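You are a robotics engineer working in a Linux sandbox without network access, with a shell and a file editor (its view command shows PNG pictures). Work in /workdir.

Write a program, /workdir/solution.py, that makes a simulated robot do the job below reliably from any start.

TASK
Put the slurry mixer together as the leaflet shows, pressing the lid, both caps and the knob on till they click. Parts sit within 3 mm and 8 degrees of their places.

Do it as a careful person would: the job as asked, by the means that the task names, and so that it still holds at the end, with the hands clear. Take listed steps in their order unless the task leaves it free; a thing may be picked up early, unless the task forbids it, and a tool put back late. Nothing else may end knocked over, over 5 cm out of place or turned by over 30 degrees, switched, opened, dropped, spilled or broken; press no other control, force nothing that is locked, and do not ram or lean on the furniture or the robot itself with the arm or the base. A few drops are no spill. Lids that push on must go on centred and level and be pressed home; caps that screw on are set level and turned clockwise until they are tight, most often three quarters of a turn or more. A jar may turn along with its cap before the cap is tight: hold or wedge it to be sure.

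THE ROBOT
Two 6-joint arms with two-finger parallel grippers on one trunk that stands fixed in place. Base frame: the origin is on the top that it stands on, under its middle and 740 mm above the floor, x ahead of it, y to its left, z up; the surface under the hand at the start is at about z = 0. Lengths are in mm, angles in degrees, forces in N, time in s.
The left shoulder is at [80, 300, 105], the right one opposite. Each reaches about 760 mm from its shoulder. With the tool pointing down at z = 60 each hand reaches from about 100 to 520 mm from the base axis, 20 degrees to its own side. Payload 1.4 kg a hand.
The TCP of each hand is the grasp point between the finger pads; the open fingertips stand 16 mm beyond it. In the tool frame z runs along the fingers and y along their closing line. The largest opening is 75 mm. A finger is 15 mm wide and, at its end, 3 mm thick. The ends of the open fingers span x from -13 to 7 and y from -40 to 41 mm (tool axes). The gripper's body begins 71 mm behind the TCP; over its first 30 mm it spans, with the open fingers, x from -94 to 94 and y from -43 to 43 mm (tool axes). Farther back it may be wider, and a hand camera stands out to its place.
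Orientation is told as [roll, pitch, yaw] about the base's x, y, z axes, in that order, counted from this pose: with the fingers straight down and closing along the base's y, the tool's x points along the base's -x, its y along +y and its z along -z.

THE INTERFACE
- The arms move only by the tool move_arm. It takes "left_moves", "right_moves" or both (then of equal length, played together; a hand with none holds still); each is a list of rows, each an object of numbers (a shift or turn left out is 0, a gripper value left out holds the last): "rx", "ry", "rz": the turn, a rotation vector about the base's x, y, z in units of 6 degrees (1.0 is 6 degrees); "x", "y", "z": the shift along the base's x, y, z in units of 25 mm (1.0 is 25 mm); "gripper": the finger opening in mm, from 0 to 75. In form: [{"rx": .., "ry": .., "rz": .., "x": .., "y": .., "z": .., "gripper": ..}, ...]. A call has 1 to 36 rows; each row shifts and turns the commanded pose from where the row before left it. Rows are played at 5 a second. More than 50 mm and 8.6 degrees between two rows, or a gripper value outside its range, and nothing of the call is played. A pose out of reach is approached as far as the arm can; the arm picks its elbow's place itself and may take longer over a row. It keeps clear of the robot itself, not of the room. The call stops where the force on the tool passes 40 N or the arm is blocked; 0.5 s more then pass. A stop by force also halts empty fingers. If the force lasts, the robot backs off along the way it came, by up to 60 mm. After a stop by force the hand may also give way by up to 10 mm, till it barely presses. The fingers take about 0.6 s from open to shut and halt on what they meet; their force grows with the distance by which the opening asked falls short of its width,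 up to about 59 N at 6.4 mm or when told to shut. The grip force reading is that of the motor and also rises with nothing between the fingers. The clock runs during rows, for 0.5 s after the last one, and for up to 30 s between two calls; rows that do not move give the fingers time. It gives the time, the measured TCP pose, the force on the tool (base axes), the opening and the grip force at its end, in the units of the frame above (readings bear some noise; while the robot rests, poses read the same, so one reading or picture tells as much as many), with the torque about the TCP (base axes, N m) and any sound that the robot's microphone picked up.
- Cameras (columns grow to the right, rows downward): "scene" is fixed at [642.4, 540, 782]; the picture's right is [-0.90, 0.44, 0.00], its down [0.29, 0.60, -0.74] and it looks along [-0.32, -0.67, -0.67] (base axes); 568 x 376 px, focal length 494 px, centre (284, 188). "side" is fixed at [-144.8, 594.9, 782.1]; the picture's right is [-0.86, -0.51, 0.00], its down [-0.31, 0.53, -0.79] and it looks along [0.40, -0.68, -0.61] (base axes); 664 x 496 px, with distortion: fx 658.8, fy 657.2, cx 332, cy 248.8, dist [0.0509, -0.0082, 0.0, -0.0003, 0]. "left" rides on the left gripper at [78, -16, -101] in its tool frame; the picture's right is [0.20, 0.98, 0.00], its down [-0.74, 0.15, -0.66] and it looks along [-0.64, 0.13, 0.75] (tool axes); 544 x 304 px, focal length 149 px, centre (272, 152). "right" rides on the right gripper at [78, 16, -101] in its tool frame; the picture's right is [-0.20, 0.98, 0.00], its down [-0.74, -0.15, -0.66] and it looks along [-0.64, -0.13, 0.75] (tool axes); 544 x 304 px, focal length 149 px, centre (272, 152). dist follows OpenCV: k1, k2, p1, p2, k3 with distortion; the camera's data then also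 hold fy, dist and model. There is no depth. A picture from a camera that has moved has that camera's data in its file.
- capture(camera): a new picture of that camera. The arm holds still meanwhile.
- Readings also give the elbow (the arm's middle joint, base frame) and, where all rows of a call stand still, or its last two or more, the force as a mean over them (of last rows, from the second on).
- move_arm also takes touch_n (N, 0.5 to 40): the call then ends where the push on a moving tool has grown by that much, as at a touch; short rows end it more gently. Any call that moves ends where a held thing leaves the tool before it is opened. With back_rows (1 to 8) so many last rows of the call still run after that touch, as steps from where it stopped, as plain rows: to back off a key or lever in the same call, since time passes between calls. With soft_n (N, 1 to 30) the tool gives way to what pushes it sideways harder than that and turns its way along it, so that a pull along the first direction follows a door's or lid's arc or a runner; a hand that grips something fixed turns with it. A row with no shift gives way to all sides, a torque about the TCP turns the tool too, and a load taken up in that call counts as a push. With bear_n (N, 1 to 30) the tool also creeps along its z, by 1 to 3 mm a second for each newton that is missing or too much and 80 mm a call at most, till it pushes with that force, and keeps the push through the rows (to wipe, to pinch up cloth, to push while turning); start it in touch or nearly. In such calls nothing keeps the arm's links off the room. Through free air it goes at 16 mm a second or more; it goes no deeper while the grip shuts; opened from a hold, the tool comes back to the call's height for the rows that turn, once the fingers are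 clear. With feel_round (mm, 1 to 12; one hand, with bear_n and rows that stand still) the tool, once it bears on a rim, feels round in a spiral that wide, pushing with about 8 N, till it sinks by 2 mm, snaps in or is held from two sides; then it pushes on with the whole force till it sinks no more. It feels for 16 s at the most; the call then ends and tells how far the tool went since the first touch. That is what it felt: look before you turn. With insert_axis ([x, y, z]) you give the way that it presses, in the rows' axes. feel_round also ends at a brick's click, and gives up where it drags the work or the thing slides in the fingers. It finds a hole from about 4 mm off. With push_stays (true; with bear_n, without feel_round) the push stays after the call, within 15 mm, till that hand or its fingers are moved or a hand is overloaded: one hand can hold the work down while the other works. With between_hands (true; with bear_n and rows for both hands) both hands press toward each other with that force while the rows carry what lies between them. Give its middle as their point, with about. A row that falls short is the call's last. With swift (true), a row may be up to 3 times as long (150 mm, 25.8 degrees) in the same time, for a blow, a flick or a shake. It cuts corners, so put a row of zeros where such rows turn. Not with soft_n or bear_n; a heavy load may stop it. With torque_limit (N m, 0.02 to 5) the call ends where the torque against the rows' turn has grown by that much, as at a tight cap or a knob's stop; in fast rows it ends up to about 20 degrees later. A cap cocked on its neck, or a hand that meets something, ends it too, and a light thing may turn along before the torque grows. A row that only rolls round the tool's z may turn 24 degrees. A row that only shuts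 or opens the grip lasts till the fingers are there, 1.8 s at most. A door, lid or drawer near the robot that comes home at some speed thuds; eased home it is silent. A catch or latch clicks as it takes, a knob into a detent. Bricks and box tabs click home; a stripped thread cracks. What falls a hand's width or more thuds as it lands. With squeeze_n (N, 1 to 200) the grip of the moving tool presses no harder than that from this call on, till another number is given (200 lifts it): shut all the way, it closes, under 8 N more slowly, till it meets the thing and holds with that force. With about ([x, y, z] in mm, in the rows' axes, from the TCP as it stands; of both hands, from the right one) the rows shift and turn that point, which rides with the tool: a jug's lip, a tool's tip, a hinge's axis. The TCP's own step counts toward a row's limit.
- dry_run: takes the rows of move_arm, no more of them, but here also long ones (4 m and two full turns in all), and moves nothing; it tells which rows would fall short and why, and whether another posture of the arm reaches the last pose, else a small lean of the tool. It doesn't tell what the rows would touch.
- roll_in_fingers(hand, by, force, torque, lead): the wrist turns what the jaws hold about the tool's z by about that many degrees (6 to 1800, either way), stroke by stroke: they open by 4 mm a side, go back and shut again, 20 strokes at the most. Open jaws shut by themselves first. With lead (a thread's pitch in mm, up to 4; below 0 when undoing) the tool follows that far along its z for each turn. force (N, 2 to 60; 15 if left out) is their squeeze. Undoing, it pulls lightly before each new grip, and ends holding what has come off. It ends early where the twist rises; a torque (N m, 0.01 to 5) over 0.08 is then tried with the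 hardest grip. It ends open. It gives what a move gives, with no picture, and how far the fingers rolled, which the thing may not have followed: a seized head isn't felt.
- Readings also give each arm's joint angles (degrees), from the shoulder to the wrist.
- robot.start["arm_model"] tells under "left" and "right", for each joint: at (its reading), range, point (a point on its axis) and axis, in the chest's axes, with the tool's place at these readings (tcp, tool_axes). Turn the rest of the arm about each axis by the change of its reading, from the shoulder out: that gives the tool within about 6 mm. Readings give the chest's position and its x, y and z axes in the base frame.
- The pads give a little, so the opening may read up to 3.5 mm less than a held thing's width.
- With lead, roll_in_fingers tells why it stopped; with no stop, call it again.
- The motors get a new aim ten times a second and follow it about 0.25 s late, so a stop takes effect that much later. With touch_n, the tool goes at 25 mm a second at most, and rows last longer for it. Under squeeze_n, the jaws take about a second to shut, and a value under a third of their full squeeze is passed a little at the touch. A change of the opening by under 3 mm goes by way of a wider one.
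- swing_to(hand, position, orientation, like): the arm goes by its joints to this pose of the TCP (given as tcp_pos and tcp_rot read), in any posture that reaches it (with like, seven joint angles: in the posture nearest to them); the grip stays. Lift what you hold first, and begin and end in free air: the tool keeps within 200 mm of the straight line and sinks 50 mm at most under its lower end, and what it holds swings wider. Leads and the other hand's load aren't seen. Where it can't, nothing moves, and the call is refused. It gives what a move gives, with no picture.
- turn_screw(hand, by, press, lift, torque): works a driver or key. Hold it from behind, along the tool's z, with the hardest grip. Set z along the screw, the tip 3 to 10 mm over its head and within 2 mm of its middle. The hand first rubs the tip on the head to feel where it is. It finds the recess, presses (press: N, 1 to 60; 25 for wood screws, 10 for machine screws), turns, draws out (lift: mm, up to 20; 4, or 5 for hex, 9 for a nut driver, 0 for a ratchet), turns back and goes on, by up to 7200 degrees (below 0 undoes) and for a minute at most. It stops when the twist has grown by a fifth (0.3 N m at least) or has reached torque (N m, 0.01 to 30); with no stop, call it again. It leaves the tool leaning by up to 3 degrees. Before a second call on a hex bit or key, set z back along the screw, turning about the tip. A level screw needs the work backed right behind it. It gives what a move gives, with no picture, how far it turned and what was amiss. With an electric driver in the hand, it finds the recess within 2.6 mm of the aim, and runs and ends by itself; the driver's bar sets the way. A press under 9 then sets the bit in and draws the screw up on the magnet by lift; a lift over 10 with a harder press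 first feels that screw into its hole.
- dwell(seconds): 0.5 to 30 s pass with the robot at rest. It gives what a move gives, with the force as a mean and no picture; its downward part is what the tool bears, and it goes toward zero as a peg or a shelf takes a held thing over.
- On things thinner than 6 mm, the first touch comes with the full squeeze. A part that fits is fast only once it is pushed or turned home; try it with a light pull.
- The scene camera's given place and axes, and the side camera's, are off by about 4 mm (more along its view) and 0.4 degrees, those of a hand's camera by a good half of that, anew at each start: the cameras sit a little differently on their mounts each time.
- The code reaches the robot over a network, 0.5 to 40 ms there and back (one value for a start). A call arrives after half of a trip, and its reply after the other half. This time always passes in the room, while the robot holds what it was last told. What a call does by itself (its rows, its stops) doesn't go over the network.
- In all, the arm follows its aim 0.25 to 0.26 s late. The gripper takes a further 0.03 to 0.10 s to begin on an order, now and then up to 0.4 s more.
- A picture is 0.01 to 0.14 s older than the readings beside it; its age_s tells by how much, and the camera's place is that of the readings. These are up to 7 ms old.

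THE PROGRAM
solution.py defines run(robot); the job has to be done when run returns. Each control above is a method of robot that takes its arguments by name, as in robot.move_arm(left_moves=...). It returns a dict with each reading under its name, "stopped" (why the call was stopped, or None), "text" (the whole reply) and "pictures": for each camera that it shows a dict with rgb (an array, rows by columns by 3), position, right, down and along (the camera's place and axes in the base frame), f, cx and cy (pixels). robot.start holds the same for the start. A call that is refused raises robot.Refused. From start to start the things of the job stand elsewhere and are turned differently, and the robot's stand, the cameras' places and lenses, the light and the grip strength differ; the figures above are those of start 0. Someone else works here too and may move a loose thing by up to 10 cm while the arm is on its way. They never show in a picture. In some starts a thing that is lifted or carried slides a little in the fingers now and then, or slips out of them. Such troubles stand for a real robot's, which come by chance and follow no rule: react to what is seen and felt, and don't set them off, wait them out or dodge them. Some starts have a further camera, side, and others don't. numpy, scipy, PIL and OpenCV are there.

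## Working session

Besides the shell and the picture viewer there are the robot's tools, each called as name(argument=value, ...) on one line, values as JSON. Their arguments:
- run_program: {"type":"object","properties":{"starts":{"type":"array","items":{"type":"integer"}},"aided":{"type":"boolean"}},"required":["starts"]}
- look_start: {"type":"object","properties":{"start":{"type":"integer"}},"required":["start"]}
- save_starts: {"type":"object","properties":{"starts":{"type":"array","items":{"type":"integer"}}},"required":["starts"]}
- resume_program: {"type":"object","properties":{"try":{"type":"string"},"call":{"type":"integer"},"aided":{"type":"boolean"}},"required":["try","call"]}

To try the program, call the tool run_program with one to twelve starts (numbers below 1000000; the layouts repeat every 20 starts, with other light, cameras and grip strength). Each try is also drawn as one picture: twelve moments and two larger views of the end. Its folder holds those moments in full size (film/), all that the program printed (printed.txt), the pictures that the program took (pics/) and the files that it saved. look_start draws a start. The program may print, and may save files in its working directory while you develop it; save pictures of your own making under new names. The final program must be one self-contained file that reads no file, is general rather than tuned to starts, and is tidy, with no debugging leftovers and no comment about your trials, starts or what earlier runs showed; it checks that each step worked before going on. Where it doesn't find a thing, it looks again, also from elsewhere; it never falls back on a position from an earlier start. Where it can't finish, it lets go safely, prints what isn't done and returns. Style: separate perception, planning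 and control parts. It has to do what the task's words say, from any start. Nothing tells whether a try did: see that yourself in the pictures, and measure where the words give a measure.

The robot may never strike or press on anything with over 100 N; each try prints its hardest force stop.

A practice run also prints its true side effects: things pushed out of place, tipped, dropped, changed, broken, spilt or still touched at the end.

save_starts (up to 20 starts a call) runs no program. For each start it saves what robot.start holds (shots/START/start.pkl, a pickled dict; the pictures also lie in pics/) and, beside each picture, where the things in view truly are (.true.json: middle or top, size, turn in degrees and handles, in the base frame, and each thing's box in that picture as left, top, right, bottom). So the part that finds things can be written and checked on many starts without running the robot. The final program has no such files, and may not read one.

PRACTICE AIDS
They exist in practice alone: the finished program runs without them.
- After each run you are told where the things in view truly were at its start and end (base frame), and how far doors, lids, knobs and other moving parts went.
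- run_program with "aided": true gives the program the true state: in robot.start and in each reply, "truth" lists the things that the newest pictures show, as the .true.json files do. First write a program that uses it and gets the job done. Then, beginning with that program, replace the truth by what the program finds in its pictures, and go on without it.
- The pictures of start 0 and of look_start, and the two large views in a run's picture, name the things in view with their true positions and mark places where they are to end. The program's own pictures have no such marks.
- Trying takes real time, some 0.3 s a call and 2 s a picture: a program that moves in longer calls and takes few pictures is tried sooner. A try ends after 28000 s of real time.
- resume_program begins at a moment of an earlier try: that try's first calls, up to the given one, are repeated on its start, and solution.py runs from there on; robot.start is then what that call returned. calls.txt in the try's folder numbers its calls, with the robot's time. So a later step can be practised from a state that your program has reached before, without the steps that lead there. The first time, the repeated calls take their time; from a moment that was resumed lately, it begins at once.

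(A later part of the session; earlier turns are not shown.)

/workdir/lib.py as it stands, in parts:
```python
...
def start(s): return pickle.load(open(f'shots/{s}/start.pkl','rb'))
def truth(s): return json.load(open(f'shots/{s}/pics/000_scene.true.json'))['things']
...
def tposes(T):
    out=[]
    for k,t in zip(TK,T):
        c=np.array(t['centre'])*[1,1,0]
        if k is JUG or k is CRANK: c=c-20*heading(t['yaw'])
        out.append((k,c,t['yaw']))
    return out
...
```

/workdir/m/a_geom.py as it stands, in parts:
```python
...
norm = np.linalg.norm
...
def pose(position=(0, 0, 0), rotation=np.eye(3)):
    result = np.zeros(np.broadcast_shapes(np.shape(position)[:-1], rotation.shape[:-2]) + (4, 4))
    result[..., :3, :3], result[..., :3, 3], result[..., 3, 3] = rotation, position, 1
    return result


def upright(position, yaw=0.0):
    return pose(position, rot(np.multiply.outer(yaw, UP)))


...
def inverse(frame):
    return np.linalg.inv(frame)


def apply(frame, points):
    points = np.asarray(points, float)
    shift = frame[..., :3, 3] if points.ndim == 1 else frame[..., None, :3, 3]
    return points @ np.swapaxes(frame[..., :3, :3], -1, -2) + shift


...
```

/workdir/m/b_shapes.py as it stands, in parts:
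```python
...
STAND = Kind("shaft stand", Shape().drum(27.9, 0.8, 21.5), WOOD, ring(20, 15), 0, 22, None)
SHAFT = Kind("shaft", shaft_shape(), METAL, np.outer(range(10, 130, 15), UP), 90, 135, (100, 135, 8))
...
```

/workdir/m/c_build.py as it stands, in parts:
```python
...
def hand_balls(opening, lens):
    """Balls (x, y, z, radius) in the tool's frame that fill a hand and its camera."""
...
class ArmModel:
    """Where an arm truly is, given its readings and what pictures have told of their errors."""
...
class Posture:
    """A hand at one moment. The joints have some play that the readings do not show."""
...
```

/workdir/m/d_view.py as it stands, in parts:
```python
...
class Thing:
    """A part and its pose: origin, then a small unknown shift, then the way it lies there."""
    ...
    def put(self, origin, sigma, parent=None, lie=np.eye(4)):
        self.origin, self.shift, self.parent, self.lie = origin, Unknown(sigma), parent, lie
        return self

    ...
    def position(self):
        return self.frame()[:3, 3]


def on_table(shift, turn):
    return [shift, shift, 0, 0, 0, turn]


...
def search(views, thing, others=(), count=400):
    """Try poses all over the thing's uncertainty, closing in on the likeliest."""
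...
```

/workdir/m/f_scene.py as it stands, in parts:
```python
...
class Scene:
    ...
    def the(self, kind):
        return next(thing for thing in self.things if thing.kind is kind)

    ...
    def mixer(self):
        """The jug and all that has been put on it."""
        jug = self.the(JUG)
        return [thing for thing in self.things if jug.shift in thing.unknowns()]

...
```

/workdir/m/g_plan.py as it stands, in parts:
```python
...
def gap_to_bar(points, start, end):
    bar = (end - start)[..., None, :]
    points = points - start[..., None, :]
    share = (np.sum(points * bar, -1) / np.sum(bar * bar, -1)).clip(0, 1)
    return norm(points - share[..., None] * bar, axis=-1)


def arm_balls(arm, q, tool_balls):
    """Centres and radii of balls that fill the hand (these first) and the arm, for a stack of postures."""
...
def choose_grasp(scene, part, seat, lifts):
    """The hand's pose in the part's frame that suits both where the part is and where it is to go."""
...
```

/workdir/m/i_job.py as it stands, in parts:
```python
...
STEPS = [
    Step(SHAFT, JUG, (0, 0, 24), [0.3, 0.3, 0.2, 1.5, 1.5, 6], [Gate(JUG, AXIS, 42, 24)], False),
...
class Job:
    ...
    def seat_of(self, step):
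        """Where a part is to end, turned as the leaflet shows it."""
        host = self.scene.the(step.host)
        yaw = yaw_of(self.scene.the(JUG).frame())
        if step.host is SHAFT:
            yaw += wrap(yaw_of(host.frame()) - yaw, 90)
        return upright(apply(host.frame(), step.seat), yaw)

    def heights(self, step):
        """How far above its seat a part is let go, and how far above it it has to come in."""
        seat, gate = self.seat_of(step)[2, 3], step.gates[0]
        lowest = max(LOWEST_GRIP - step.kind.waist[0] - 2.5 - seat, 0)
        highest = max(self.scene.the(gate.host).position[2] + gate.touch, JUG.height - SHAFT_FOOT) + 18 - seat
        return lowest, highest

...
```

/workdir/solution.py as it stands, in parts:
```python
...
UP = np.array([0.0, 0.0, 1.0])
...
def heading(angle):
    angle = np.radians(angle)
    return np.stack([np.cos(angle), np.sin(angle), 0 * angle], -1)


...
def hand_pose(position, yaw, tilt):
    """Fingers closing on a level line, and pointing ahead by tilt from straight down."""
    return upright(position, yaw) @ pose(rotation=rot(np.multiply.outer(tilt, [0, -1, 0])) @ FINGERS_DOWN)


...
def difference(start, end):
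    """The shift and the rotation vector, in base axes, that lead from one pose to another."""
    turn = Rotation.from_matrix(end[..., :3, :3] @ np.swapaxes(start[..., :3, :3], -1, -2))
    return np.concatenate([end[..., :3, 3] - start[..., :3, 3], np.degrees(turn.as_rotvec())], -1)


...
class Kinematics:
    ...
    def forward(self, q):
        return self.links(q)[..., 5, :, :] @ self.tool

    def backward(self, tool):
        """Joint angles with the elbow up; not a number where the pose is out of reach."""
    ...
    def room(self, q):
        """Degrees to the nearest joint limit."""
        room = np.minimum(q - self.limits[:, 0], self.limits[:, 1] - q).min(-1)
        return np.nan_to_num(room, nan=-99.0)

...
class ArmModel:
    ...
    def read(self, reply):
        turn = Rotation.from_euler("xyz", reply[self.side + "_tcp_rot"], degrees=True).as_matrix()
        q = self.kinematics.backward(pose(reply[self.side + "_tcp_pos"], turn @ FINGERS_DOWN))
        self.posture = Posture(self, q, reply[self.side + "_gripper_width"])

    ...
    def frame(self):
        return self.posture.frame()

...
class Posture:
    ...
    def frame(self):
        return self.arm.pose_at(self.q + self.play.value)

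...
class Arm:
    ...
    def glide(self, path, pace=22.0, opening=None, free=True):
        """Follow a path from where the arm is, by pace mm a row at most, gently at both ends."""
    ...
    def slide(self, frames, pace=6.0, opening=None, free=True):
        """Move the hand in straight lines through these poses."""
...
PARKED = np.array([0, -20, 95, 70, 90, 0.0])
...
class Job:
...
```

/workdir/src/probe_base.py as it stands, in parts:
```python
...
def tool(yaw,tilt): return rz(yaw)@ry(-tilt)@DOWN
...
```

```bash
cd /workdir && cat m/i_job.py m/z_dev.py b.py n.sh
```

```text
# ======================================================================
# The job
# ======================================================================

PARKED = np.array([0, -20, 95, 70, 90, 0.0])
SURVEY = {
    "left": [(20, -5, 88, 84, 90, -60), (35, 20, 58, 84, 100, -90), (52, 5, 76, 80, 100, -100),
             (50, 28, 52, 70, 80, -30), (58, 20, 58, 84, 90, 40), (45, -5, 88, 84, 90, 0)],
    "right": [(-10, -5, 88, 84, 90, 0), (-20, -5, 88, 84, 90, -110), (-20, 20, 58, 84, 100, -70),
              (5, 33, 41, 84, 85, -90), (20, -5, 88, 84, 100, -112), (25, -20, 100, 78, 90, -40),
              (10, 20, 58, 84, 90, 10), (35, 25, 52, 84, 80, -30), (58, -5, 88, 84, 95, -20),
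              (50, 28, 52, 70, 90, 60), (35, 33, 41, 84, 100, 105), (55, 10, 70, 84, 80, 112),
              (25, -5, 88, 84, 80, 112)]}

# A gate is a place where a part has to be lined up: on which part's axis, and from
# which height to which the part's own origin then goes down there.
Gate = namedtuple("Gate", "host at touch through")
# seat: the part's place in its host's frame. play: how far it can be off that once it sits.
Step = namedtuple("Step", "kind host seat play gates clicks")
AXIS = (0.0, 0.0)
SNUG = [0.15, 0.15, 0.3, 0.3, 0.3, 1.5]
OVER_SHAFT = Gate(SHAFT, AXIS, SHAFT_TOP, SHAFT_TOP - 16)
STEPS = [
    Step(SHAFT, JUG, (0, 0, 24), [0.3, 0.3, 0.2, 1.5, 1.5, 6], [Gate(JUG, AXIS, 42, 24)], False),
    Step(BEATER, SHAFT, (0, 0, 4.3), SNUG, [OVER_SHAFT], False),
    Step(SPACER, SHAFT, (0, 0, 34.7), SNUG, [OVER_SHAFT], False),
    Step(BEATER, SHAFT, (0, 0, 46.4), SNUG, [OVER_SHAFT], False),
    Step(LID, JUG, (0, 0, 102.5), SNUG, [OVER_SHAFT, Gate(JUG, AXIS, 110, 102.5)], True),
    Step(SPOUT_CAP, LID, (*SPOUT, 12.5), SNUG, [Gate(LID, SPOUT, 19, 12.5)], True),
    Step(BUSH, SHAFT, (0, 0, 90.5), SNUG, [OVER_SHAFT, Gate(LID, AXIS, 25, 12)], False),
    Step(CRANK, SHAFT, (0, 0, 114.5), [0.2, 0.2, 0.3, 0.5, 3, 2], [Gate(SHAFT, AXIS, SHAFT_TOP, 115)], False),
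    Step(SHAFT_CAP, SHAFT, (0, 0, 126.5), SNUG, [Gate(SHAFT, AXIS, SHAFT_TOP, 127)], True),
    Step(KNOB, CRANK, (*CRANK_PIN, 7.5), SNUG, [Gate(CRANK, CRANK_PIN, 24, 8)], True),
]
LOWEST_GRIP = 95.0      # how deep the fingertips can go into the jug beside the shaft


class Job:
    def __init__(self, robot):
        self.scene = Scene(robot)
        self.hand, self.eye = Arm(robot, self.scene.right), Arm(robot, self.scene.left)
        self.done = []

    def travel(self, arm, goal, opening=None):
        for path in itertools.islice(Space(self.scene, arm.model, opening).paths(goal), 6):
            if arm.allows(path):
                return arm.glide(path, opening=opening)
        raise Setback(f"the {arm.side} arm finds no free way")

    def survey(self):
        views = []
        for arm in (self.eye, self.hand):
            arm.slide(hand_pose((*arm.model.frame()[:2, 3], 235), 0, 24), 22)
            arm.glide([PARKED], opening=0)
        for arm in (self.eye, self.hand):
            for q in SURVEY[arm.side]:
                arm.glide(np.linspace(arm.model.q, q, 20))
                views += self.scene.look(arm.model)
            arm.glide(np.linspace(arm.model.q, PARKED, 20))
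        missing = self.scene.take_stock(views)
        if missing:
            raise Setback("not found: " + ", ".join(kind.name for kind in missing))
        self.scene.the(JUG).loosen([1.5, 1.5, 0.5, 0.2, 0.2, 1])

    def seat_of(self, step):
        """Where a part is to end, turned as the leaflet shows it."""
        host = self.scene.the(step.host)
        yaw = yaw_of(self.scene.the(JUG).frame())
        if step.host is SHAFT:
            yaw += wrap(yaw_of(host.frame()) - yaw, 90)
        return upright(apply(host.frame(), step.seat), yaw)

    def heights(self, step):
        """How far above its seat a part is let go, and how far above it it has to come in."""
        seat, gate = self.seat_of(step)[2, 3], step.gates[0]
        lowest = max(LOWEST_GRIP - step.kind.waist[0] - 2.5 - seat, 0)
        highest = max(self.scene.the(gate.host).position[2] + gate.touch, JUG.height - SHAFT_FOOT) + 18 - seat
        return lowest, highest

    def fetch(self, part, step):
        scene, hand = self.scene, self.hand
        lowest, highest = self.heights(step)
        choice = choose_grasp(scene, part, self.seat_of(step), (lowest + 8, highest + 10))
        if choice is None:
            raise Setback("no grasp")
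        grasp, placing = choice
        width = part.kind.waist[2]
        self.travel(hand, hand.model.joints_for(raised(part.frame() @ grasp, 50)), width + 16)
        for lift in (15, 0):
            views = scene.look(scene.right)
            before = part.frame()
            ok = scene.confirm(views, part, part.shift.sigma if part.parent else on_table(2, 4))
            _snap(views, [part])
            if not ok:
                raise Setback(f"the {part.kind.name} is no longer there")
            if not part.kind.period:
                grasp = upright((0, 0, 0), yaw_of(before) - yaw_of(part.frame())) @ grasp
            hand.slide(raised(part.frame() @ grasp, lift), 6 if lift else 3)
            _note('down', difference(raised(part.frame() @ grasp, lift), hand.model.frame()))
            hand.settle(raised(part.frame() @ grasp, lift), 1.5)
        opening = hand.grip(0, 40)
        _note('grip', float(opening), hand.reply['right_finger_force'])
        if not width - 5 < opening < width + 2:
            raise Setback(f"the grip on the {part.kind.name} is not right")
        scene.attach(part, scene.right, IN_HAND)
        part.origin[1, 3] -= apply(part.origin, (part.kind.waist[0] + 6) * UP)[1]
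        hand.slide(raised(hand.model.frame(), 50), 8)
        return placing

    def post_eye(self, points):
        """Bring the left hand's camera to where it sees these points from the side."""
        scene = self.scene
        sweep = scene.right.joints_for(raised(scene.right.frame(), np.array([0, -40, -80])))
        space = Space(scene, scene.left, other_at=sweep)
        for q in itertools.islice(viewpoints(space, points, (scene.right.frame() @ scene.right.mount)[:3, 3]), 5):
            try:
                return self.travel(self.eye, q)
            except Setback:
                continue
        raise Setback("the left hand finds no place to watch from")

    def aim(self, part, gate, height):
        """The hand's pose that has the held part on a gate's axis at this height."""
        host = self.scene.the(gate.host).frame()
        if part.kind is LID:
            host = pose(apply(host, height * UP) - height * UP, self.scene.the(JUG).frame()[:3, :3])
        turn = yaw_of(inverse(host) @ part.frame())
        if part.kind.period:
            turn -= wrap(turn, 360 if part.kind is LID else 90)
        return host @ upright((*gate.at, height), turn) @ inverse(part.local())

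    def offset(self, part, gate):
        """Where the held part's leading end is, from the gate's mouth."""
        end = SHAFT_FOOT * (part.kind is SHAFT)
        seen = inverse(self.scene.the(gate.host).frame()) @ part.frame()
        return apply(seen, end * UP) - (*gate.at, gate.touch + end)

    def thread(self, part, gate):
        hand, scene = self.hand, self.scene
        for attempt in range(6):
            for height in (8, 3, 3, 3):
                goal = self.aim(part, gate, gate.touch + height)
                if norm(difference(goal, hand.model.frame())) > 3:
                    hand.slide(goal, 4)
                if height == 3:
                    hand.settle(goal, 0.7)
                scene.watch()
                _note('lined', self.offset(part, gate), 'miss', difference(goal, hand.model.frame()))
                if height == 3 and norm(self.offset(part, gate)[:2]) < 1.0:
                    break
            goal = self.aim(part, gate, gate.through - 5)
            hand.slide(goal, 1.5, free=False)
            _note('in', self.offset(part, gate), 'miss', difference(goal, hand.model.frame()), hand.reply['right_ft_force'])
            scene.watch()
            _note('seen', self.offset(part, gate), _truth(part.kind.name))
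            if self.offset(part, gate)[2] < -0.4 * (gate.touch - gate.through):
                return
        raise Setback(f"the {part.kind.name} does not go on")

    def press(self, part, gate):
        hand = self.hand
        q, point = hand.model.q, part.position
        hand.clicks = 0
        for force in (8, 14, 20, 26, 32):
            hand.push(q, point, -force * UP)
            _note('press', force, self.offset(part, gate), hand.reply['right_ft_force'], hand.clicks)
            if hand.clicks:
                break
        hand.push(hand.model.q, point, 0 * UP)
        if not hand.clicks:
            raise Setback(f"the {part.kind.name} did not click")

    def place(self, part, step, placing):
        scene, hand = self.scene, self.hand
        lowest, highest = self.heights(step)
        self.travel(hand, hand.model.joints_for(raised(self.seat_of(step) @ placing, highest + 10)))
        mouths = [apply(scene.the(g.host).frame(), (*g.at, g.touch)) for g in step.gates]
        self.post_eye(np.array([mouths[0] + 30 * UP, mouths[-1] - 30 * UP]))
        scene.watch()
        for gate in step.gates:
            self.thread(part, gate)
        if step.clicks:
            self.press(part, step.gates[-1])
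        if lowest:
            hand.slide(self.aim(part, Gate(JUG, AXIS, 0, 0), self.seat_of(step)[2, 3] + lowest), 4, free=False)
        hand.grip(part.kind.waist[2] + 8)
        host = scene.the(step.host)
        turn = yaw_of(inverse(host.frame()) @ part.frame())
        if step.host is SHAFT:
            host.shift.value[:] = 0
            host.origin = upright(host.origin[:3, 3], 0)
            turn = yaw_of(inverse(host.frame()) @ part.frame())
            host.shift.value[5] = wrap(turn, 90) * bool(part.kind.period)
            turn -= wrap(turn, 90)
        part.put(upright(step.seat, turn), step.play, host)
        hand.slide(raised(hand.model.frame(), max(highest - lowest - 10, 35) if part.kind is not SHAFT else 50), 6)
        views = scene.watch()
        _note('placed', part.kind.name, float(likeness(views, part, scene.things)), _truth(part.kind.name), _truth('jug'))
        self.travel(self.eye, PARKED)

    def carry_out(self, step):
        part = next(t for t in self.scene.things if t.kind is step.kind and t not in self.scene.mixer())
        self.place(part, step, self.fetch(part, step))
        self.done.append(step)


def run(robot):
    job = _restore(robot) or Job(robot)
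    if not job.scene.things:
        job.survey()
    for step in STEPS[len(job.done):]:
        _save(job)
        job.carry_out(step)


import pickle as _pickle, time as _time, re as _re, os as _os
np.set_printoptions(precision=2, suppress=True, linewidth=200)
class Recorder:
    def __init__(s, robot):
        s._r = robot; s.start = robot.start; s.Refused = robot.Refused; s.log = [('start', {}, robot.start)]
    def __getattr__(s, name):
        def call(**kw):
            try: o = getattr(s._r, name)(**kw)
            except s.Refused as e:
                s.log.append((name, kw, {'refused': str(e)})); _note('REFUSED', str(e)); raise
            s.log.append((name, kw, o))
            if name not in ('capture', 'dry_run'):
                extra = [l for l in o['text'].split('\n') if not _re.match(r'(left|right)_|chest|time|(left|right) joints', l)]
                if extra: _note('TEXT', *extra)
            return o
        return call
_NOTES = []
def _note(*a):
    _NOTES.append('%d %s' % (len(_REC.log) - 1, ' '.join('%.2f' % x if isinstance(x, float) else str(x) for x in a)))
def _truth(name):
    for _, _, o in _REC.log[::-1][:1]:
        return [(t['centre'], t['yaw'], t['tilt'], t['foot_top_z']) for t in o.get('truth', []) if t['name'].endswith(name)]
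_SNAPS = []
def _snap(views, things):
    n = len(_REC.log) - 1
    held = [t for t in things if isinstance(t.parent, ArmModel)] or things[-1:]
    c = apply(held[0].frame(), (0, 0, -18 * (held[0].kind is SHAFT and isinstance(held[0].parent, ArmModel))))
    for k, v in enumerate(views):
        _SNAPS.append((n - len(views) + 1 + k, v.project(c), [v.project(apply(t.frame(), v.outline(t, things)[0])) for t in things]))
_KINDS = {k.name: k for k in (JUG, STAND, SHAFT, BEATER, SPACER, LID, SPOUT_CAP, BUSH, CRANK, SHAFT_CAP, KNOB)}
_STATES = {}
def _state(job):
    s = job.scene
    return dict(done=len(job.done), fence=float(s.fence), things=[(t.kind.name, t.origin.tolist(), t.shift.sigma.tolist(), t.shift.value.tolist(), -2 if t.parent is s.right else s.things.index(t.parent) if t.parent else -1, t.lie.tolist()) for t in s.things],
        arms=[([e.value.tolist() for e in a.model.errors], a.aim.tolist(), [a.band.tolist(), a.middle.tolist()], a.model.mount.tolist(), a.model.q.tolist(), a.model.opening) for a in (job.eye, job.hand)])
def _save(job):
    _STATES[len(_REC.log) - 1] = _state(job); _note('SAVE', len(job.done), 'cpu %.0f' % _time.process_time())
_RESUME = None
def _restore(robot):
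    if _RESUME is None: return None
    st, start = _RESUME
    robot.start = start
    job = Job(robot); s = job.scene
    job.done = STEPS[:st['done']]; s.fence = st['fence']
    s.things = [Thing(_KINDS[t[0]]) for t in st['things']]
    for t, (_, o, sg, v, p, lie) in zip(s.things, st['things']):
        t.put(np.array(o), sg, s.right if p == -2 else None if p < 0 else s.things[p], np.array(lie)); t.shift.value = np.array(v)
    for a, (er, c, b, m, q, op) in zip((job.eye, job.hand), st['arms']):
        for e, v in zip(a.model.errors, er): e.value = np.array(v)
        a.aim, (a.band, a.middle), a.model.mount = np.array(c), np.array(b), np.array(m); a.model.posture = Posture(a.model, np.array(q), op)
    return job
_run = run
def run(robot):
    global _REC
    _REC = Recorder(robot)
    try: _run(_REC)
    except Exception as e:
        import traceback; _note('CRASH', traceback.format_exc()[-900:]); print('CRASH', repr(e))
    finally:
        _note('END cpu %.0f' % _time.process_time())
        _pickle.dump(_REC.log, open('log.pkl', 'wb')); open('notes.txt', 'w').write('\n'.join(_NOTES) + '\n')
        _pickle.dump((_SNAPS, _STATES, _REC.start), open('snaps.pkl', 'wb'))
import sys,glob,pickle,numpy as np
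src=''.join(open(f).read() for f in sorted(glob.glob('/workdir/m/[a-z]_*.py')))
if len(sys.argv)>2:
    _,ST,S=pickle.load(open(sys.argv[1]+'/snaps.pkl','rb'))
    S={k:v for k,v in S.items() if k not in('truth','text')}
    S['pictures']={h:{k:(np.asarray(v).tolist()) for k,v in p.items() if k!='rgb'} for h,p in S['pictures'].items()}
    src=src.replace('_RESUME = None','_RESUME = '+repr((ST[int(sys.argv[2])],S)))
for f in sys.argv[3:]: src=src.replace('\n_run = run\n','\n'+open(f).read()+'\n_run = run\n')
open('/workdir/solution.py','w').write(src);compile(src,'s','exec')
R=$(ls -d runs/* | tail -1); echo $R; grep -v "${1:-watch}" $R/notes.txt | sed 's/  */ /g' | tail -n +${2:-12}
```

```bash
cd /workdir && ls; ls runs | tail -12; cat lib.py; cat sn.py; cat tr.py; tail -n 14 runs/016_start2/notes.txt | cut -c1-400
```

```text
b.py
bak
cal1.py
cal2.py
cal3.py
dev.py
lib.py
m
mont.py
n.sh
old
pics
runs
shots
shp.py
sn.py
solution.py
src
start0
t1.py
t10.py
t11.py
t12.py
t13.py
t14.py
t15.py
t16.py
t17.py
t18.py
t2.py
t3.py
t4.py
t5.py
t6.py
t7.py
t8.py
t9.py
tr.py
v
012_start0
013_start0
014_start0
015_start0
016_start1
016_start2
016_start3
016_start4
016_start5
016_start6
016_start7
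016_start8
import os;os.environ["OMP_NUM_THREADS"]=os.environ["OPENBLAS_NUM_THREADS"]="1"
import sys,glob,pickle,json,time
from mont import *
for f in sorted(glob.glob('/workdir/m/[a-y]_*.py')): exec(compile(open(f).read(),f,'exec'))
cv2.setNumThreads(1)
_note=print
def _snap(*a):pass
np.set_printoptions(precision=2,suppress=True,linewidth=200)
def start(s): return pickle.load(open(f'shots/{s}/start.pkl','rb'))
def truth(s): return json.load(open(f'shots/{s}/pics/000_scene.true.json'))['things']
def draw(v,things,s=3,box=None,hands=False):
    im=cv2.resize((255*(v.rgb[...,::-1]/255)**.8).astype('u1'),None,fx=s,fy=s,interpolation=cv2.INTER_CUBIC)
    for t in things:
        for u in v.project(apply(t.frame(),v.outline(t,things)[0])): cv2.circle(im,tuple(((u+.5)*s-.5).round().astype(int).tolist()),1 if s>2 else 0,(0,0,255),-1)
    if hands:
        for sh,l in v.hands:
            for *_,c in sh.solids:
                uv=(v.project(apply(l.frame(),c)).clip(-3000,3000)+.5)*s
                cv2.polylines(im,[cv2.convexHull(uv.astype('i4'))],True,(0,255,0))
    if box is not None:
        c,r=box;u=np.clip(v.project(np.array(c,float)),r,v.size-r);x,y=((u-r)*s).astype(int);im=im[y:y+int(2*r*s),x:x+int(2*r*s)]
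    return im
TK=[JUG,STAND,BEATER,SPACER,BEATER,BUSH,CRANK,LID,SHAFT_CAP,KNOB,SPOUT_CAP]
def tposes(T):
    out=[]
    for k,t in zip(TK,T):
        c=np.array(t['centre'])*[1,1,0]
        if k is JUG or k is CRANK: c=c-20*heading(t['yaw'])
        out.append((k,c,t['yaw']))
    return out
def logviews(run,n=99):
    L=pickle.load(open(run+'/log.pkl','rb'));S=L[0][2];A={h:ArmModel(S,h) for h in('left','right')};V=[]
    for name,kw,o in L[1:]:
        if name=='move_arm': A['left' if 'left_moves' in kw else 'right'].read(o)
        if name=='capture' and kw['camera'] in A and len(V)<n:
            h=kw['camera'];A[h].read_picture(o['pictures'][h]);V.append(View(A[h],o['pictures'][h],A['left' if h=='right' else 'right']))
    return S,A,V
def rigid(P,Q):
    P=np.array(P)[:,:2];Q=np.array(Q)[:,:2];w=np.ones(len(P))
    for i in range(10):
        p=w@P/w.sum();q=w@Q/w.sum();a=np.angle(np.sum(w*((Q-q)@[1,1j])*np.conj((P-p)@[1,1j])));T=upright((*q,0),np.degrees(a))@pose((*-p,0))
        r=apply(T,np.c_[P,0*w])[:,:2]-Q;w=1/(1+norm(r,axis=1)**2)
    return T,r
# sn.py run from to [radius scale cols]
from mont import *
import pickle
run=sys.argv[1];L=pickle.load(open(run+'/log.pkl','rb'));SN=pickle.load(open(run+'/snaps.pkl','rb'))[0]
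sel=eval(sys.argv[2]);r,s,cols=(list(map(int,sys.argv[3:]))+[50,4,4][len(sys.argv)-3:])[:3]
ims=[];lab=[]
for n,c,P in SN:
    if not (sel[0]<=n<=sel[1] if isinstance(sel,tuple) else n in sel): continue
    p=list(L[n][2]['pictures'].values())[0]['rgb']
    im=cv2.resize((255*(np.asarray(p)[...,::-1]/255)**.8).astype('u1'),None,fx=s,fy=s,interpolation=cv2.INTER_CUBIC)
    for k,U in enumerate(P):
        for u in U: cv2.circle(im,tuple(((u+.5)*s-.5).round().astype(int).tolist()),1 if s>2 else 0,[(0,0,255),(0,255,0),(255,0,255),(0,255,255)][k%4],-1)
    if r:
        u=np.clip(c,r,np.array([544,304])-r);x,y=((u-r)*s).astype(int);im=im[y:y+2*r*s,x:x+2*r*s]
    ims.append(im);lab.append(n)
mont(ims,'v/a.png',cols,1,lab)
from lib import *
L=pickle.load(open(sys.argv[1]+'/log.pkl','rb'));a,b=eval(sys.argv[3]);last=L[0][2]
for i,(name,kw,o) in enumerate(L):
    if 'right_tcp_pos' in o: last=o
    if a<=i<=b and name!='dry_run':
        T=[t for t in o.get('truth',[]) if t['name'].endswith(sys.argv[2])]
        print(i,name[:4],kw.get('camera') or [k[0] for k in kw],last['time'],last['right_tcp_pos'],last['right_gripper_width'],last['right_finger_force'],*[(t['centre'],t['yaw'],t['tilt'],t['foot_top_z'],(np.array(t['centre'])-last['right_tcp_pos']).round().tolist()) for t in T])
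  File "solution.py", line 1350, in fetch
    self.travel(hand, hand.model.joints_for(raised(part.frame() @ grasp, 50)), width + 16)
    ~~~~~~~~~~~^^^^^^^^^^^^^^^^^^^^^^^^^^^^^^^^^^^^^^^^^^^^^^^^^^^^^^^^^^^^^^^^^^^^^^^^^^^
  File "solution.py", line 1309, in travel
    return arm.glide(path, opening=opening)
           ~~~~~~~~~^^^^^^^^^^^^^^^^^^^^^^^
  File "solution.py", line 1227, in glide
    self.play(commands + commands[-1:] * 3 + [path[-1] + self.middle], opening)
    ~~~~~~~~~^^^^^^^^^^^^^^^^^^^^^^^^^^^^^^^^^^^^^^^^^^^^^^^^^^^^^^^^^^^^^^^^^^
  File "solution.py", line 1204, in play
    raise Setback(self.reply["stopped"] or f"the {self.side} arm fell short")
<run_path>.Setback: stopped in row 32 (right hand): the arm was blocked (arm near the robot's body); the commanded pose is now the measured one

114 END cpu 58
```

```bash
cd /workdir && ls shots | tr '\n' ' '; du -sh runs; df -h . | tail -1; grep -h "grasp" runs/016_*/notes.txt | sed 's/  */ /g' | cut -c1-160 | head -40
```

```text
0 1 10 11 12 13 14 15 16 17 18 19 2 3 4 5 6 7 8 9 1.2G	runs
/dev/vda        252G  2.7G   79G   4% /
44 grasp shaft 20.54 23.15 tilt 40 [ 41. 31. 66. 53. 116. 42.] [ 40. -6. 109. 44. 113. 35.]
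83 grasp beater 23.16 22.57 tilt 25 [ 66. -13. 136. 40. 107. 51.] [ 31. 2. 104. 48. 89. 3.]
117 grasp spacer 24.32 22.75 tilt 25 [ 14. -13. 142. 28. 98. 21.] [ 31. 2. 104. 48. 89. 4.]
147 grasp beater 24.34 22.88 tilt 25 [ 55. 14. 109. 33. 97. 22.] [ 30. 2. 104. 48. 85. -4.]
181 grasp lid 23.81 24.46 tilt 25 [ 23. -42. 153. 48. 102. 33.] [33. 3. 98. 55. 96. 19.]
225 grasp spout cap 14.86 16.95 tilt -5 [21. 46. 65. 71. 84. 58.] [ 43. 4. 97. 76. 92. -112.]
44 grasp shaft 22.23 24.84 tilt 40 [36. 27. 74. 44. 98. 11.] [17. 6. 99. 39. 86. -5.]
78 grasp beater 22.29 21.80 tilt 30 [ 49. 28. 92. 43. 112. 43.] [ 22. 17. 89. 52. 104. 25.]
112 grasp spacer 13.95 12.92 tilt -25 [ 80. -10. 149. 65. 106. -38.] [ 32. 20. 90. 65. 114. -112.]
 self.travel(hand, hand.model.joints_for(raised(part.frame() @ grasp, 50)), width + 16)
44 grasp shaft 21.03 22.98 tilt 40 [ 37. 23. 78. 44. 113. 28.] [ 41. -5. 108. 44. 116. 33.]
81 grasp beater 25.03 22.17 tilt 25 [ 65. 2. 123. 29. 92. 2.] [ 32. 3. 103. 49. 89. -6.]
114 grasp spacer 24.67 22.32 tilt 25 [ 53. -25. 148. 31. 96. 9.] [ 30. 4. 101. 51. 82. -22.]
144 grasp beater 25.10 22.81 tilt 25 [47. 29. 88. 37. 90. -4.] [ 32. 3. 103. 49. 89. -7.]
44 grasp shaft 19.81 22.65 tilt 45 [ 49. 18. 87. 38. 120. 30.] [ 35. 10. 94. 40. 122. 32.]
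76 grasp beater 22.14 22.68 tilt 30 [ 54. -36. 150. 47. 69. -50.] [27. 16. 89. 45. 95. 3.]
120 grasp spacer 24.92 23.00 tilt 25 [ 40. -13. 141. 28. 94. 2.] [26. 21. 81. 53. 91. -5.]
152 grasp beater 24.09 22.28 tilt 30 [ 53. 20. 103. 27. 95. 3.] [ 24. 17. 87. 47. 82. -22.]
183 grasp lid 23.94 24.42 tilt 30 [ 2. -10. 138. 24. 86. -14.] [ 28. 17. 83. 51. 100. 11.]
229 grasp spout cap 25.00 23.29 tilt 25 [-2. 25. 99. 31. 92. -4.] [30. 15. 84. 57. 96. 6.]
262 grasp bush 23.88 25.07 tilt 30 [ 53. -0. 128. 23. 97. 7.] [26. 17. 81. 53. 90. -6.]
315 grasp crank 19.45 21.76 tilt 35 [ 29. -9. 139. 61. 126. 106.] [ 19. 22. 71. 66. 64. -54.]
44 grasp shaft 21.52 23.56 tilt 35 [ 36. 32. 63. 61. 113. 40.] [ 22. -11. 113. 48. 104. 21.]
44 grasp shaft 21.07 23.40 tilt 40 [ 46. 38. 54. 53. 111. 31.] [ 38. -4. 108. 41. 110. 29.]
78 grasp beater 25.09 22.90 tilt 25 [47. 26. 94. 34. 89. 3.] [ 30. 5. 102. 48. 87. -3.]
114 grasp spacer 16.73 20.17 tilt 40 [ 15. 45. 69. 68. 48. -95.] [ 40. 0. 110. 41. 118. 43.]
44 grasp shaft 23.08 24.64 tilt 35 [39. 26. 73. 45. 96. 12.] [ 33. -7. 108. 42. 96. 11.]
44 grasp shaft 19.42 21.93 tilt 45 [ 47. 39. 55. 56. 123. 41.] [ 38. -3. 109. 47. 125. 46.]
```

```bash
cd /workdir && python3 - <<'E'
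import pickle,glob
for r in sorted(glob.glob('runs/*')):
    try: L=pickle.load(open(r+'/log.pkl','rb'))
    except Exception as e: continue
    D=[o['text'] for n,k,o in L if n=='dry_run' and 'text' in o]
    F=[d for d in D if 'short' in d]
    print(r,len(D),len(F),F[0][:500] if F else D[0][:200] if D else '')
E
python3 tr.py runs/016_start2 spacer 110,114; python3 - <<'E'
import pickle
L=pickle.load(open('/workdir/runs/016_start2/log.pkl','rb'))
print(L[-1][2]['text'])
E
```

```text
110 capt right 313.5 [446.5, -173.1, 195.3] 25.2 0.1 ([125.0, -242.0, 6.0], 92.0, 0, [0.0, 12.0], [-322.0, -69.0, -189.0])
112 move ['l'] 319.2 [446.6, -173.1, 195.6] 25.2 0.0 ([125.0, -242.0, 6.0], 92.0, 0, [0.0, 12.0], [-322.0, -69.0, -190.0])
114 move ['r'] 326.4 [146.7, -252.8, 80.1] 33.2 0.1 ([125.0, -242.0, 6.0], 92.0, 0, [0.0, 12.0], [-22.0, 11.0, -74.0])
time: 326.4
left_tcp_pos: [312.7, 300.0, 253.2]
left_tcp_rot: [0.0, -35.2, -0.1]
left_ft_force: [-0.9, -0.8, -0.4]
left_wrist_torque: [0.03, 0.02, -0.01]
left_gripper_width: 0.0
left_finger_force: 35.4
left_joint angles: [0.0, -20.1, 0.0, 95.0, 69.9, 89.9, -0.1]
left_elbow: [-11.1, 300.0, 353.1]
right_tcp_pos: [146.7, -252.8, 80.1]
right_tcp_rot: [0.5, 29.0, 118.9]
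right_ft_force: [-0.8, -1.2, -2.1]
right_wrist_torque: [-0.01, 0.04, 0.02]
right_gripper_width: 33.2
right_finger_force: 0.1
right_joint angles: [78.7, -15.9, 0.0, 139.8, 79.4, 107.8, -36.3]
right_elbow: [49.9, -351.1, 359.0]
right joints allow a turn about the tool's z of: [20.0, -20.0]
chest position: [-0.1, 0.1, 104.9]
chest axes: [[1.0, 0.0, 0.0], [0.0, 1.0, 0.0], [0.0, 0.0, 1.0]]
stops so far: 1
stopped in row 32 (right hand): the arm was blocked (arm near the robot's body); the commanded pose is now the measured oneTraceback (most recent call last):
  File "<stdin>", line 5, in <module>
ValueError: too many values to unpack (expected 3)
```

```bash
cd /workdir && cp -r m bak/m2 && cat > p1.py <<'E'
def run(robot):
    job = Job(robot); arm = job.hand; K = arm.kinematics
    arm.slide(hand_pose((*arm.model.frame()[:2, 3], 235), 0, 24), 22)
    arm.glide([PARKED], opening=35)
    R = np.random.default_rng(1); out = []
    while len(out) < 500:
        b = R.uniform(-50, 80); p = K.foot + R.uniform(50, 190) * heading(b) + R.uniform(10, 110) * UP
        q = K.backward(hand_pose(p, R.uniform(0, 360), R.uniform(-45, 45)))
        if K.room(q) < 1.5: continue
        q0 = arm.model.q.copy(); q1 = q0.copy(); q1[0] = q[0]
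        path = np.r_[np.linspace(q0, q1, 4)[1:], q1 + np.outer(np.linspace(0, 1, 34)[1:] ** 0.5, q - q1)]
        poses = np.r_[[arm.aim], K.forward(path)]
        rows = [dict(zip(arm.ROW_KEYS, s)) for s in (difference(poses[:-1], poses[1:]) / arm.ROW_UNITS).tolist()]
        try: out.append((path, robot.dry_run(right_moves=rows)["text"]))
        except robot.Refused as e: pass
    _pickle.dump(out, open('dry.pkl', 'wb'))
E
cat > b.py <<'E'
import sys,glob,pickle,numpy as np
src=''.join(open(f).read() for f in sorted(glob.glob('/workdir/m/[a-z]_*.py')))
A=[a for a in sys.argv[1:] if not a.endswith('.py')]
if A:
    _,ST,S=pickle.load(open(A[0]+'/snaps.pkl','rb'))
    S={k:v for k,v in S.items() if k not in('truth','text')}
    S['pictures']={h:{k:(np.asarray(v).tolist()) for k,v in p.items() if k!='rgb'} for h,p in S['pictures'].items()}
    src=src.replace('_RESUME = None','_RESUME = '+repr((ST[int(A[1])],S)))
for f in sys.argv[1:]:
    if f.endswith('.py'): src=src.replace('\n_run = run\n','\n'+open(f).read()+'\n_run = run\n')
open('/workdir/solution.py','w').write(src);compile(src,'s','exec')
E
python3 b.py p1.py
```

```text
(no output)
```

run_program(starts=[2], aided=true)

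```text
start 2: the program ran to its end; ended at 13 s after 502 calls; force stops 0; side effects: none; picture: runs/017_start2/film.png
truly, at the start (base frame, mm): mixer jug middle [439.0, -149.0, 55.0], turned 114.0 degrees; square shaft middle [471.0, -11.0, 81.0], turned -67.0 degrees; wire beater middle [191.0, -73.0, 15.0], turned -79.0 degrees; beater spacer middle [125.0, -242.0, 6.0], turned 92.0 degrees; wire beater middle [364.0, 13.0, 15.0], turned -58.0 degrees; shaft bush middle [311.0, -111.0, 12.0], turned -148.0 degrees; mixer crank middle [311.0, -290.0, 12.0], turned -89.0 degrees; mixer lid middle [435.0, -316.0, 13.0], turned 112.0 degrees; shaft cap middle [248.0, -147.0, 8.0], turned -37.0 degrees; crank knob middle [168.0, -225.0, 14.0], turned 119.0 degrees; spout cap middle [266.0, 42.0, 8.0], turned -59.0 degrees; broccoli crown middle [386.0, 279.0, 29.0], turned -146.0 degrees; broccoli crown middle [386.0, 207.0, 29.0], turned -99.0 degrees; pineapple chunk middle [312.0, 279.0, 18.0], turned -177.0 degrees; pineapple chunk middle [313.0, 206.0, 18.0], turned -130.0 degrees; vegetable board middle [314.0, 207.0, 5.0], turned -90.0 degrees
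truly, at the end (base frame, mm): mixer jug middle [439.0, -149.0, 55.0], turned 114.0 degrees; square shaft middle [471.0, -11.0, 81.0], turned -67.0 degrees; wire beater middle [191.0, -73.0, 15.0], turned -79.0 degrees; beater spacer middle [125.0, -242.0, 6.0], turned 92.0 degrees; wire beater middle [364.0, 13.0, 15.0], turned -58.0 degrees; shaft bush middle [311.0, -111.0, 12.0], turned -148.0 degrees; mixer crank middle [311.0, -290.0, 12.0], turned -89.0 degrees; mixer lid middle [435.0, -316.0, 13.0], turned 112.0 degrees; shaft cap middle [248.0, -147.0, 8.0], turned -37.0 degrees; crank knob middle [168.0, -225.0, 14.0], turned 119.0 degrees; spout cap middle [266.0, 42.0, 8.0], turned -59.0 degrees; broccoli crown middle [386.0, 279.0, 29.0], turned -146.0 degrees; broccoli crown middle [386.0, 207.0, 29.0], turned -99.0 degrees; pineapple chunk middle [312.0, 279.0, 18.0], turned -177.0 degrees; pineapple chunk middle [313.0, 206.0, 18.0], turned -130.0 degrees; vegetable board middle [314.0, 207.0, 5.0], turned -90.0 degrees
```

```bash
cd /workdir && python3 - <<'E'
import pickle,collections,re
D=pickle.load(open('runs/017_start2/dry.pkl','rb'))
C=collections.Counter(re.sub(r'-?[\d.]+','N',re.sub(r'(\d+, )+','',t))[:260] for p,t in D)
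for k,v in C.most_common(6): print(v,repr(k))
print([t for p,t in D if 'short' in t][0])
E
```

```text
252 'every row is in reach'
140 "right hand would fall short: row N (row N: the arm would meet the robot's body; short by N mm and N degrees; no clear posture reaches the last pose from here)"
52 "right hand would fall short: row N (row N: the arm would meet the robot's body; short by N mm and N degrees; no clear posture reaches the last pose from here; it does with the tool turned by [NN] degrees about the base axes)"
49 "right hand would fall short: row N (row N: the arm would meet the robot's body; short by N mm and N degrees; no clear posture reaches the last pose from here; it does with the tool turned by [N] degrees about the base axes)"
7 "right hand would fall short: row N (row N: the arm would meet the robot's body; short by N mm and N degrees; no clear posture reaches the last pose from here; it does with the tool turned by [NNN] degrees about the base axes)"
right hand would fall short: row 34, 35, 36 (row 34: the arm would meet the robot's body; short by 3.0 mm and 1.0 degrees; no clear posture reaches the last pose from here; it does with the tool turned by [-3.0, 14.0, 5.0] degrees about the base axes)
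```

```bash
cd /workdir && cat > t19.py <<'E'
from lib import *
D=pickle.load(open('runs/017_start2/dry.pkl','rb'));S=start(2);A=ArmModel(S,'right');K=A.kinematics
ok=[];bad=[];edge=[]
for p,t in D:
    m=re.search(r'short: row (\d+)',t)
    if m: k=int(m[1])-1;ok+=list(p[max(k-8,0):k]);bad.append(p[k]);edge.append(p[k-1])
    else: ok+=list(p[-4:])
ok=np.array(ok);bad=np.array(bad)
print(K.points,K.tool[:3,3],K.limits)
hb=hand_balls(35,A.mount[:3,3])
def feats(q):
    c,r=arm_balls(A,q,hb);h=c[:,:len(hb)];foot=K.foot
    up=lambda p:gap_to_bar(p,c[:,-1],c[:,-6]);col=lambda p:gap_to_bar(p,foot,foot+110*UP)
    G={'fing':slice(0,90),'body':slice(90,102),'w1':slice(102,103),'w2':slice(103,104),'w3':slice(104,105),'cam':slice(105,110),'mot':slice(110,111),'fore':slice(111,112)}
    F={}
    for n,s in G.items():
        F[n+'_up']=(up(c[:,s])-r[s]).min(1);F[n+'_col']=(col(c[:,s])-r[s]).min(1)
    return F
Fo,Fb=feats(ok),feats(bad)
for k in Fo: print(k,'ok min',np.percentile(Fo[k],[0,.3,1,5]),'bad',np.percentile(Fb[k],[0,10,50,90]), 'explained',(Fb[k]<np.percentile(Fo[k],.3)+4).sum())
cur=lambda F:np.min([F[k] for k in F if k[:3] not in('mot','for')],0)
print('cur ok',np.percentile(cur(Fo),[0,1,5,20]),'bad',np.percentile(cur(Fb),[0,20,50,80,95,100]),len(bad))
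for q,c in list(zip(bad,cur(Fb)))[:200]:
    if c>52: print(q.round(),round(c))
E
python3 t19.py | head -70
```

```text
[[  60. -300.   64.]
 [  80. -300.  105.]
 [  80. -300.  369.]
 [ 325. -300.  429.]
 [ 325. -300.  355.]
 [ 325. -300.  355.]] [ 280.95 -299.98  188.82] [[-148.  173.]
 [ -88.  118.]
 [   2.  175.]
 [ -88.   88.]
 [   2.  178.]
 [-118.  118.]]
fing_up ok min [43.88 46.31 47.99 52.8 ] bad [ 40.92  43.92  58.77 112.79] explained 93
fing_col ok min [51.98 57.41 61.36 68.23] bad [ 48.31  58.73  73.46 130.3 ] explained 47
body_up ok min [40.79 45.84 48.08 55.21] bad [ 36.83  45.68  67.21 115.81] explained 53
body_col ok min [52.79 59.89 64.12 70.16] bad [ 48.85  60.93  82.87 131.5 ] explained 48
w1_up ok min [54.82 64.74 72.56 86.93] bad [ 51.03  77.01 103.84 145.67] explained 10
w1_col ok min [ 73.35  81.81  88.72 101.21] bad [ 69.59  91.05 118.93 160.92] explained 15
w2_up ok min [61.27 72.75 83.38 99.82] bad [ 56.67  92.43 119.19 153.59] explained 7
w2_col ok min [ 78.86  88.23  97.44 113.34] bad [ 74.47 103.9  134.58 170.91] explained 7
w3_up ok min [ 74.51  87.35  98.68 116.87] bad [ 73.59 111.77 137.28 164.47] explained 6
w3_col ok min [ 87.08  99.67 112.05 132.24] bad [ 87.15 126.42 155.74 192.12] explained 6
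cam_up ok min [29.   32.24 33.94 39.87] bad [ 27.82  31.76  58.78 114.68] explained 50
cam_col ok min [42.03 48.1  52.66 64.77] bad [ 40.66  54.46  93.9  127.15] explained 19
mot_up ok min [110.56 123.54 133.73 151.19] bad [105.87 140.65 171.19 206.86] explained 7
mot_col ok min [129.12 139.27 148.8  164.92] bad [124.63 154.69 186.55 224.26] explained 7
fore_up ok min [ 98.41 111.49 123.2  140.57] bad [ 94.35 139.85 163.75 178.17] explained 4
fore_col ok min [116.31 129.56 144.44 168.85] bad [111.64 166.96 199.19 229.55] explained 4
cur ok [29.   33.94 39.87 49.  ] bad [ 27.82  36.28  43.19  47.15  64.35 124.47] 248
[-71. -37. 161.  45.  61. 103.] 69
[-90. -24. 147.  63.  75.  44.] 56
[ 35.  -5. 134.  79.  79.  16.] 58
[ 39. -10. 141.  66.  80.  30.] 72
[-68.  -7. 139.  68.  80.  14.] 53
[ 63. -22. 141.  63.  88.  22.] 61
[  7.   1. 139.  73.  69.  28.] 63
[104. -18. 151.  54. 114. -60.] 78
[ 60.  12. 125.  78.  87.   4.] 56
[-99. -11. 142.  71.  67.  30.] 60
[ 12. -47. 159.  43. 110.  36.] 64
[ -75.  -22.  151.   66.   50. -113.] 61
[ 97. -31. 147.  61.  89. -72.] 69
[ 89.  -7. 145.  60. 111. -38.] 72
[-76.   1. 142.  64.  72.  21.] 71
[107. -11. 111.  75.  97. -14.] 93
[ 63.  24. 120.  80.  90.   0.] 59
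[ 98.  -4. 128.  70. 117. -45.] 124
```

```bash
cd /workdir && cat >> t19.py <<'E'
print('----')
F=feats(np.array([[78.7,-15.9,139.8,79.4,107.8,-36.3],[80,-10,149,65,106,-38]]));print({k:v.round() for k,v in F.items()})
for q,i in zip(bad,range(999)):
    if cur(Fb)[i]>50 and abs(q[0])<85: print(q.round(),{k:round(v[i]) for k,v in Fb.items() if v[i]<80})
E
python3 t19.py | sed -n '/----/,$p'
```

```text
----
{'fing_up': array([50., 50.]), 'fing_col': array([65., 58.]), 'body_up': array([54., 42.]), 'body_col': array([72., 59.]), 'w1_up': array([93., 77.]), 'w1_col': array([110.,  97.]), 'w2_up': array([110.,  90.]), 'w2_col': array([130., 109.]), 'w3_up': array([130., 109.]), 'w3_col': array([156., 129.]), 'cam_up': array([73., 65.]), 'cam_col': array([119.,  84.]), 'mot_up': array([160., 143.]), 'mot_col': array([178., 162.]), 'fore_up': array([162., 136.]), 'fore_col': array([204., 169.])}
[-71. -37. 161.  45.  61. 103.] {'body_up': 71, 'body_col': 78, 'w1_up': 73, 'w2_up': 69, 'w3_up': 76}
[  3. -42. 145.  70.  66. -72.] {'fing_up': 52, 'fing_col': 71, 'body_up': 50, 'body_col': 66, 'cam_up': 78}
[ 35.  -5. 134.  79.  79.  16.] {'fing_up': 58, 'fing_col': 68, 'body_up': 77, 'cam_up': 63}
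[ 39. -10. 141.  66.  80.  30.] {'fing_up': 72, 'body_up': 72}
[-68.  -7. 139.  68.  80.  14.] {'fing_up': 73, 'fing_col': 78, 'body_up': 77, 'cam_up': 53}
[ 63. -22. 141.  63.  88.  22.] {'fing_up': 77, 'body_up': 78, 'cam_up': 61, 'cam_col': 75}
[ 19. -24. 144.  68.  83.  32.] {'fing_up': 51, 'fing_col': 70, 'body_up': 53, 'body_col': 71, 'cam_up': 80}
[  7.   1. 139.  73.  69.  28.] {'fing_up': 63, 'fing_col': 79, 'body_up': 66}
[ 60.  12. 125.  78.  87.   4.] {'cam_up': 56}
[ 81. -14. 145.  73. 116. -38.] {'fing_up': 56, 'fing_col': 70, 'body_up': 52, 'body_col': 68, 'cam_up': 77}
[ 12. -47. 159.  43. 110.  36.] {'body_up': 72, 'cam_up': 64, 'cam_col': 69}
[ -75.  -22.  151.   66.   50. -113.] {'fing_up': 76, 'body_up': 61, 'body_col': 77, 'w1_up': 76}
[-74.  -9. 132.  77.  84.  10.] {'fing_up': 73, 'cam_up': 51}
[-76.   1. 142.  64.  72.  21.] {'fing_up': 76, 'body_up': 73, 'cam_up': 71}
[ 63.  24. 120.  80.  90.   0.] {'cam_up': 59}
[-20. -44. 141.  72.  84. -55.] {'fing_up': 50, 'fing_col': 68, 'body_up': 55, 'body_col': 68}
[ 12. -43. 143.  72.  68. -70.] {'fing_up': 51, 'fing_col': 69, 'body_up': 52, 'body_col': 67}
[-75.  -5. 140.  66.  78.  18.] {'fing_up': 78, 'body_up': 79, 'cam_up': 65}
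[ 31. -14. 144.  66.  68.  46.] {'fing_up': 73, 'body_up': 68}
[ 76. -18. 146.  63. 103. -42.] {'fing_up': 63, 'fing_col': 79, 'body_up': 58, 'body_col': 77, 'cam_up': 75}
```

```bash
cd /workdir && cat >> lib.py <<'E'
class FakeRobot:
    def __init__(s,n): s.start=start(n)
def true_job(n):
    job=Job(FakeRobot(n));s=job.scene;T=truth(n)
    for k,c,y in tposes(T):
        s.things.append(Thing(k).put(upright(c,y),on_table(2,4)))
    s.things.append(Thing(SHAFT).put(pose(22*UP),on_table(1,1),s.the(STAND)))
    s.fence=max(apply(t.frame(), t.shape.samples[:, :3])[:, 0].max() for t in s.things) + 12
    for a in(s.left,s.right): a.posture=Posture(a,PARKED,0)
    return job
E
cat > t20.py <<'E'
from lib import *
import lib
for n in range(20):
    job=true_job(n);s=job.scene;out=[]
    for step in STEPS:
        part=next(t for t in s.things if t.kind is step.kind and t not in s.mixer())
        lo,hi=job.heights(step);N=[]
        lib._note=lambda *a:N.append(a)
        c=choose_grasp(s,part,job.seat_of(step),(lo+8,hi+10));a=N[0]
        r=norm(part.position[:2]-(60,-300))
        if c is None or a[2]<18 or a[3]<18 or r<130: out.append(f'{step.kind.name} r{r:.0f} {a[2]:.0f} {a[3]:.0f} t{a[5]}')
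        host=s.the(step.host);part.put(inverse(host.frame())@job.seat_of(step),step.play,host)
    print(n,' | '.join(out),flush=True)
E
time python3 t20.py
```

```text
0 shaft r516 20 17 t45 | crank r359 -inf 16 t-25
1 spout cap r429 15 16 t-5
2 spacer r87 -inf -inf t-25 | crank r252 17 17 t-20
3 bush r125 22 24 t25
4 crank r181 18 23 t30 | shaft cap r96 16 17 t-25
5 crank r135 16 20 t-25
6 spacer r454 15 21 t40 | crank r113 -inf 18 t-25
7 spout cap r121 22 21 t25 | bush r96 -inf -inf t-25 | crank r227 13 -inf t-25
8 crank r104 -inf -inf t-25
9 lid r327 14 17 t-20 | spout cap r109 22 22 t10 | crank r392 -inf 18 t-25
10 
11 spout cap r121 22 22 t25 | shaft cap r116 23 22 t15
12 spacer r104 18 17 t-15 | crank r121 -inf -inf t-25
13 crank r252 21 17 t30 | shaft cap r412 16 25 t45
14 spacer r420 8 21 t40 | lid r375 12 17 t-20
15 crank r262 17 17 t-20 | shaft cap r458 5 25 t40
16 
17 
18 crank r266 22 18 t25
19 lid r257 13 17 t-20 | crank r272 18 17 t40
real	0m43.934s
user	0m42.477s
sys	0m1.298s
```

```bash
cd /workdir && grep -h "placed" runs/016_start[14]/notes.txt | cut -c1-60; N=$(grep placed runs/016_start4/notes.txt | head -4 | awk '{printf "%d,%d,",$1-1,$1}'); python3 sn.py runs/016_start4 "[$N]" 0 1 2
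```

```text
81 placed shaft 0.52 [([356.0, -115.0, 83.0], -90.0, 0, [6.0
115 placed beater 0.24 [([357.0, -115.0, 43.0], -90.0, 0, [2
145 placed spacer 0.69 [([357.0, -115.0, 65.0], 89.0, 0, [59
179 placed beater 0.52 [([357.0, -115.0, 43.0], -90.0, 0, [2
223 placed lid 0.67 [([356.0, -115.0, 115.0], -90.0, 0, [102
74 placed shaft 0.56 [([449.0, -118.0, 83.0], -101.0, 0, [6.
118 placed beater 0.30 [([450.0, -118.0, 43.0], 79.0, 0, [28
150 placed spacer 0.61 [([450.0, -118.0, 65.0], -9.0, 0, [59
181 placed beater 0.50 [([450.0, -118.0, 43.0], 81.0, 0, [28
227 placed lid 0.68 [([449.0, -118.0, 115.0], -100.0, 0, [10
260 placed spout cap 0.61 [([416.0, -112.0, 123.0], 98.0, 0,
313 placed bush 0.63 [([449.0, -118.0, 126.0], -97.0, 0, [11
```

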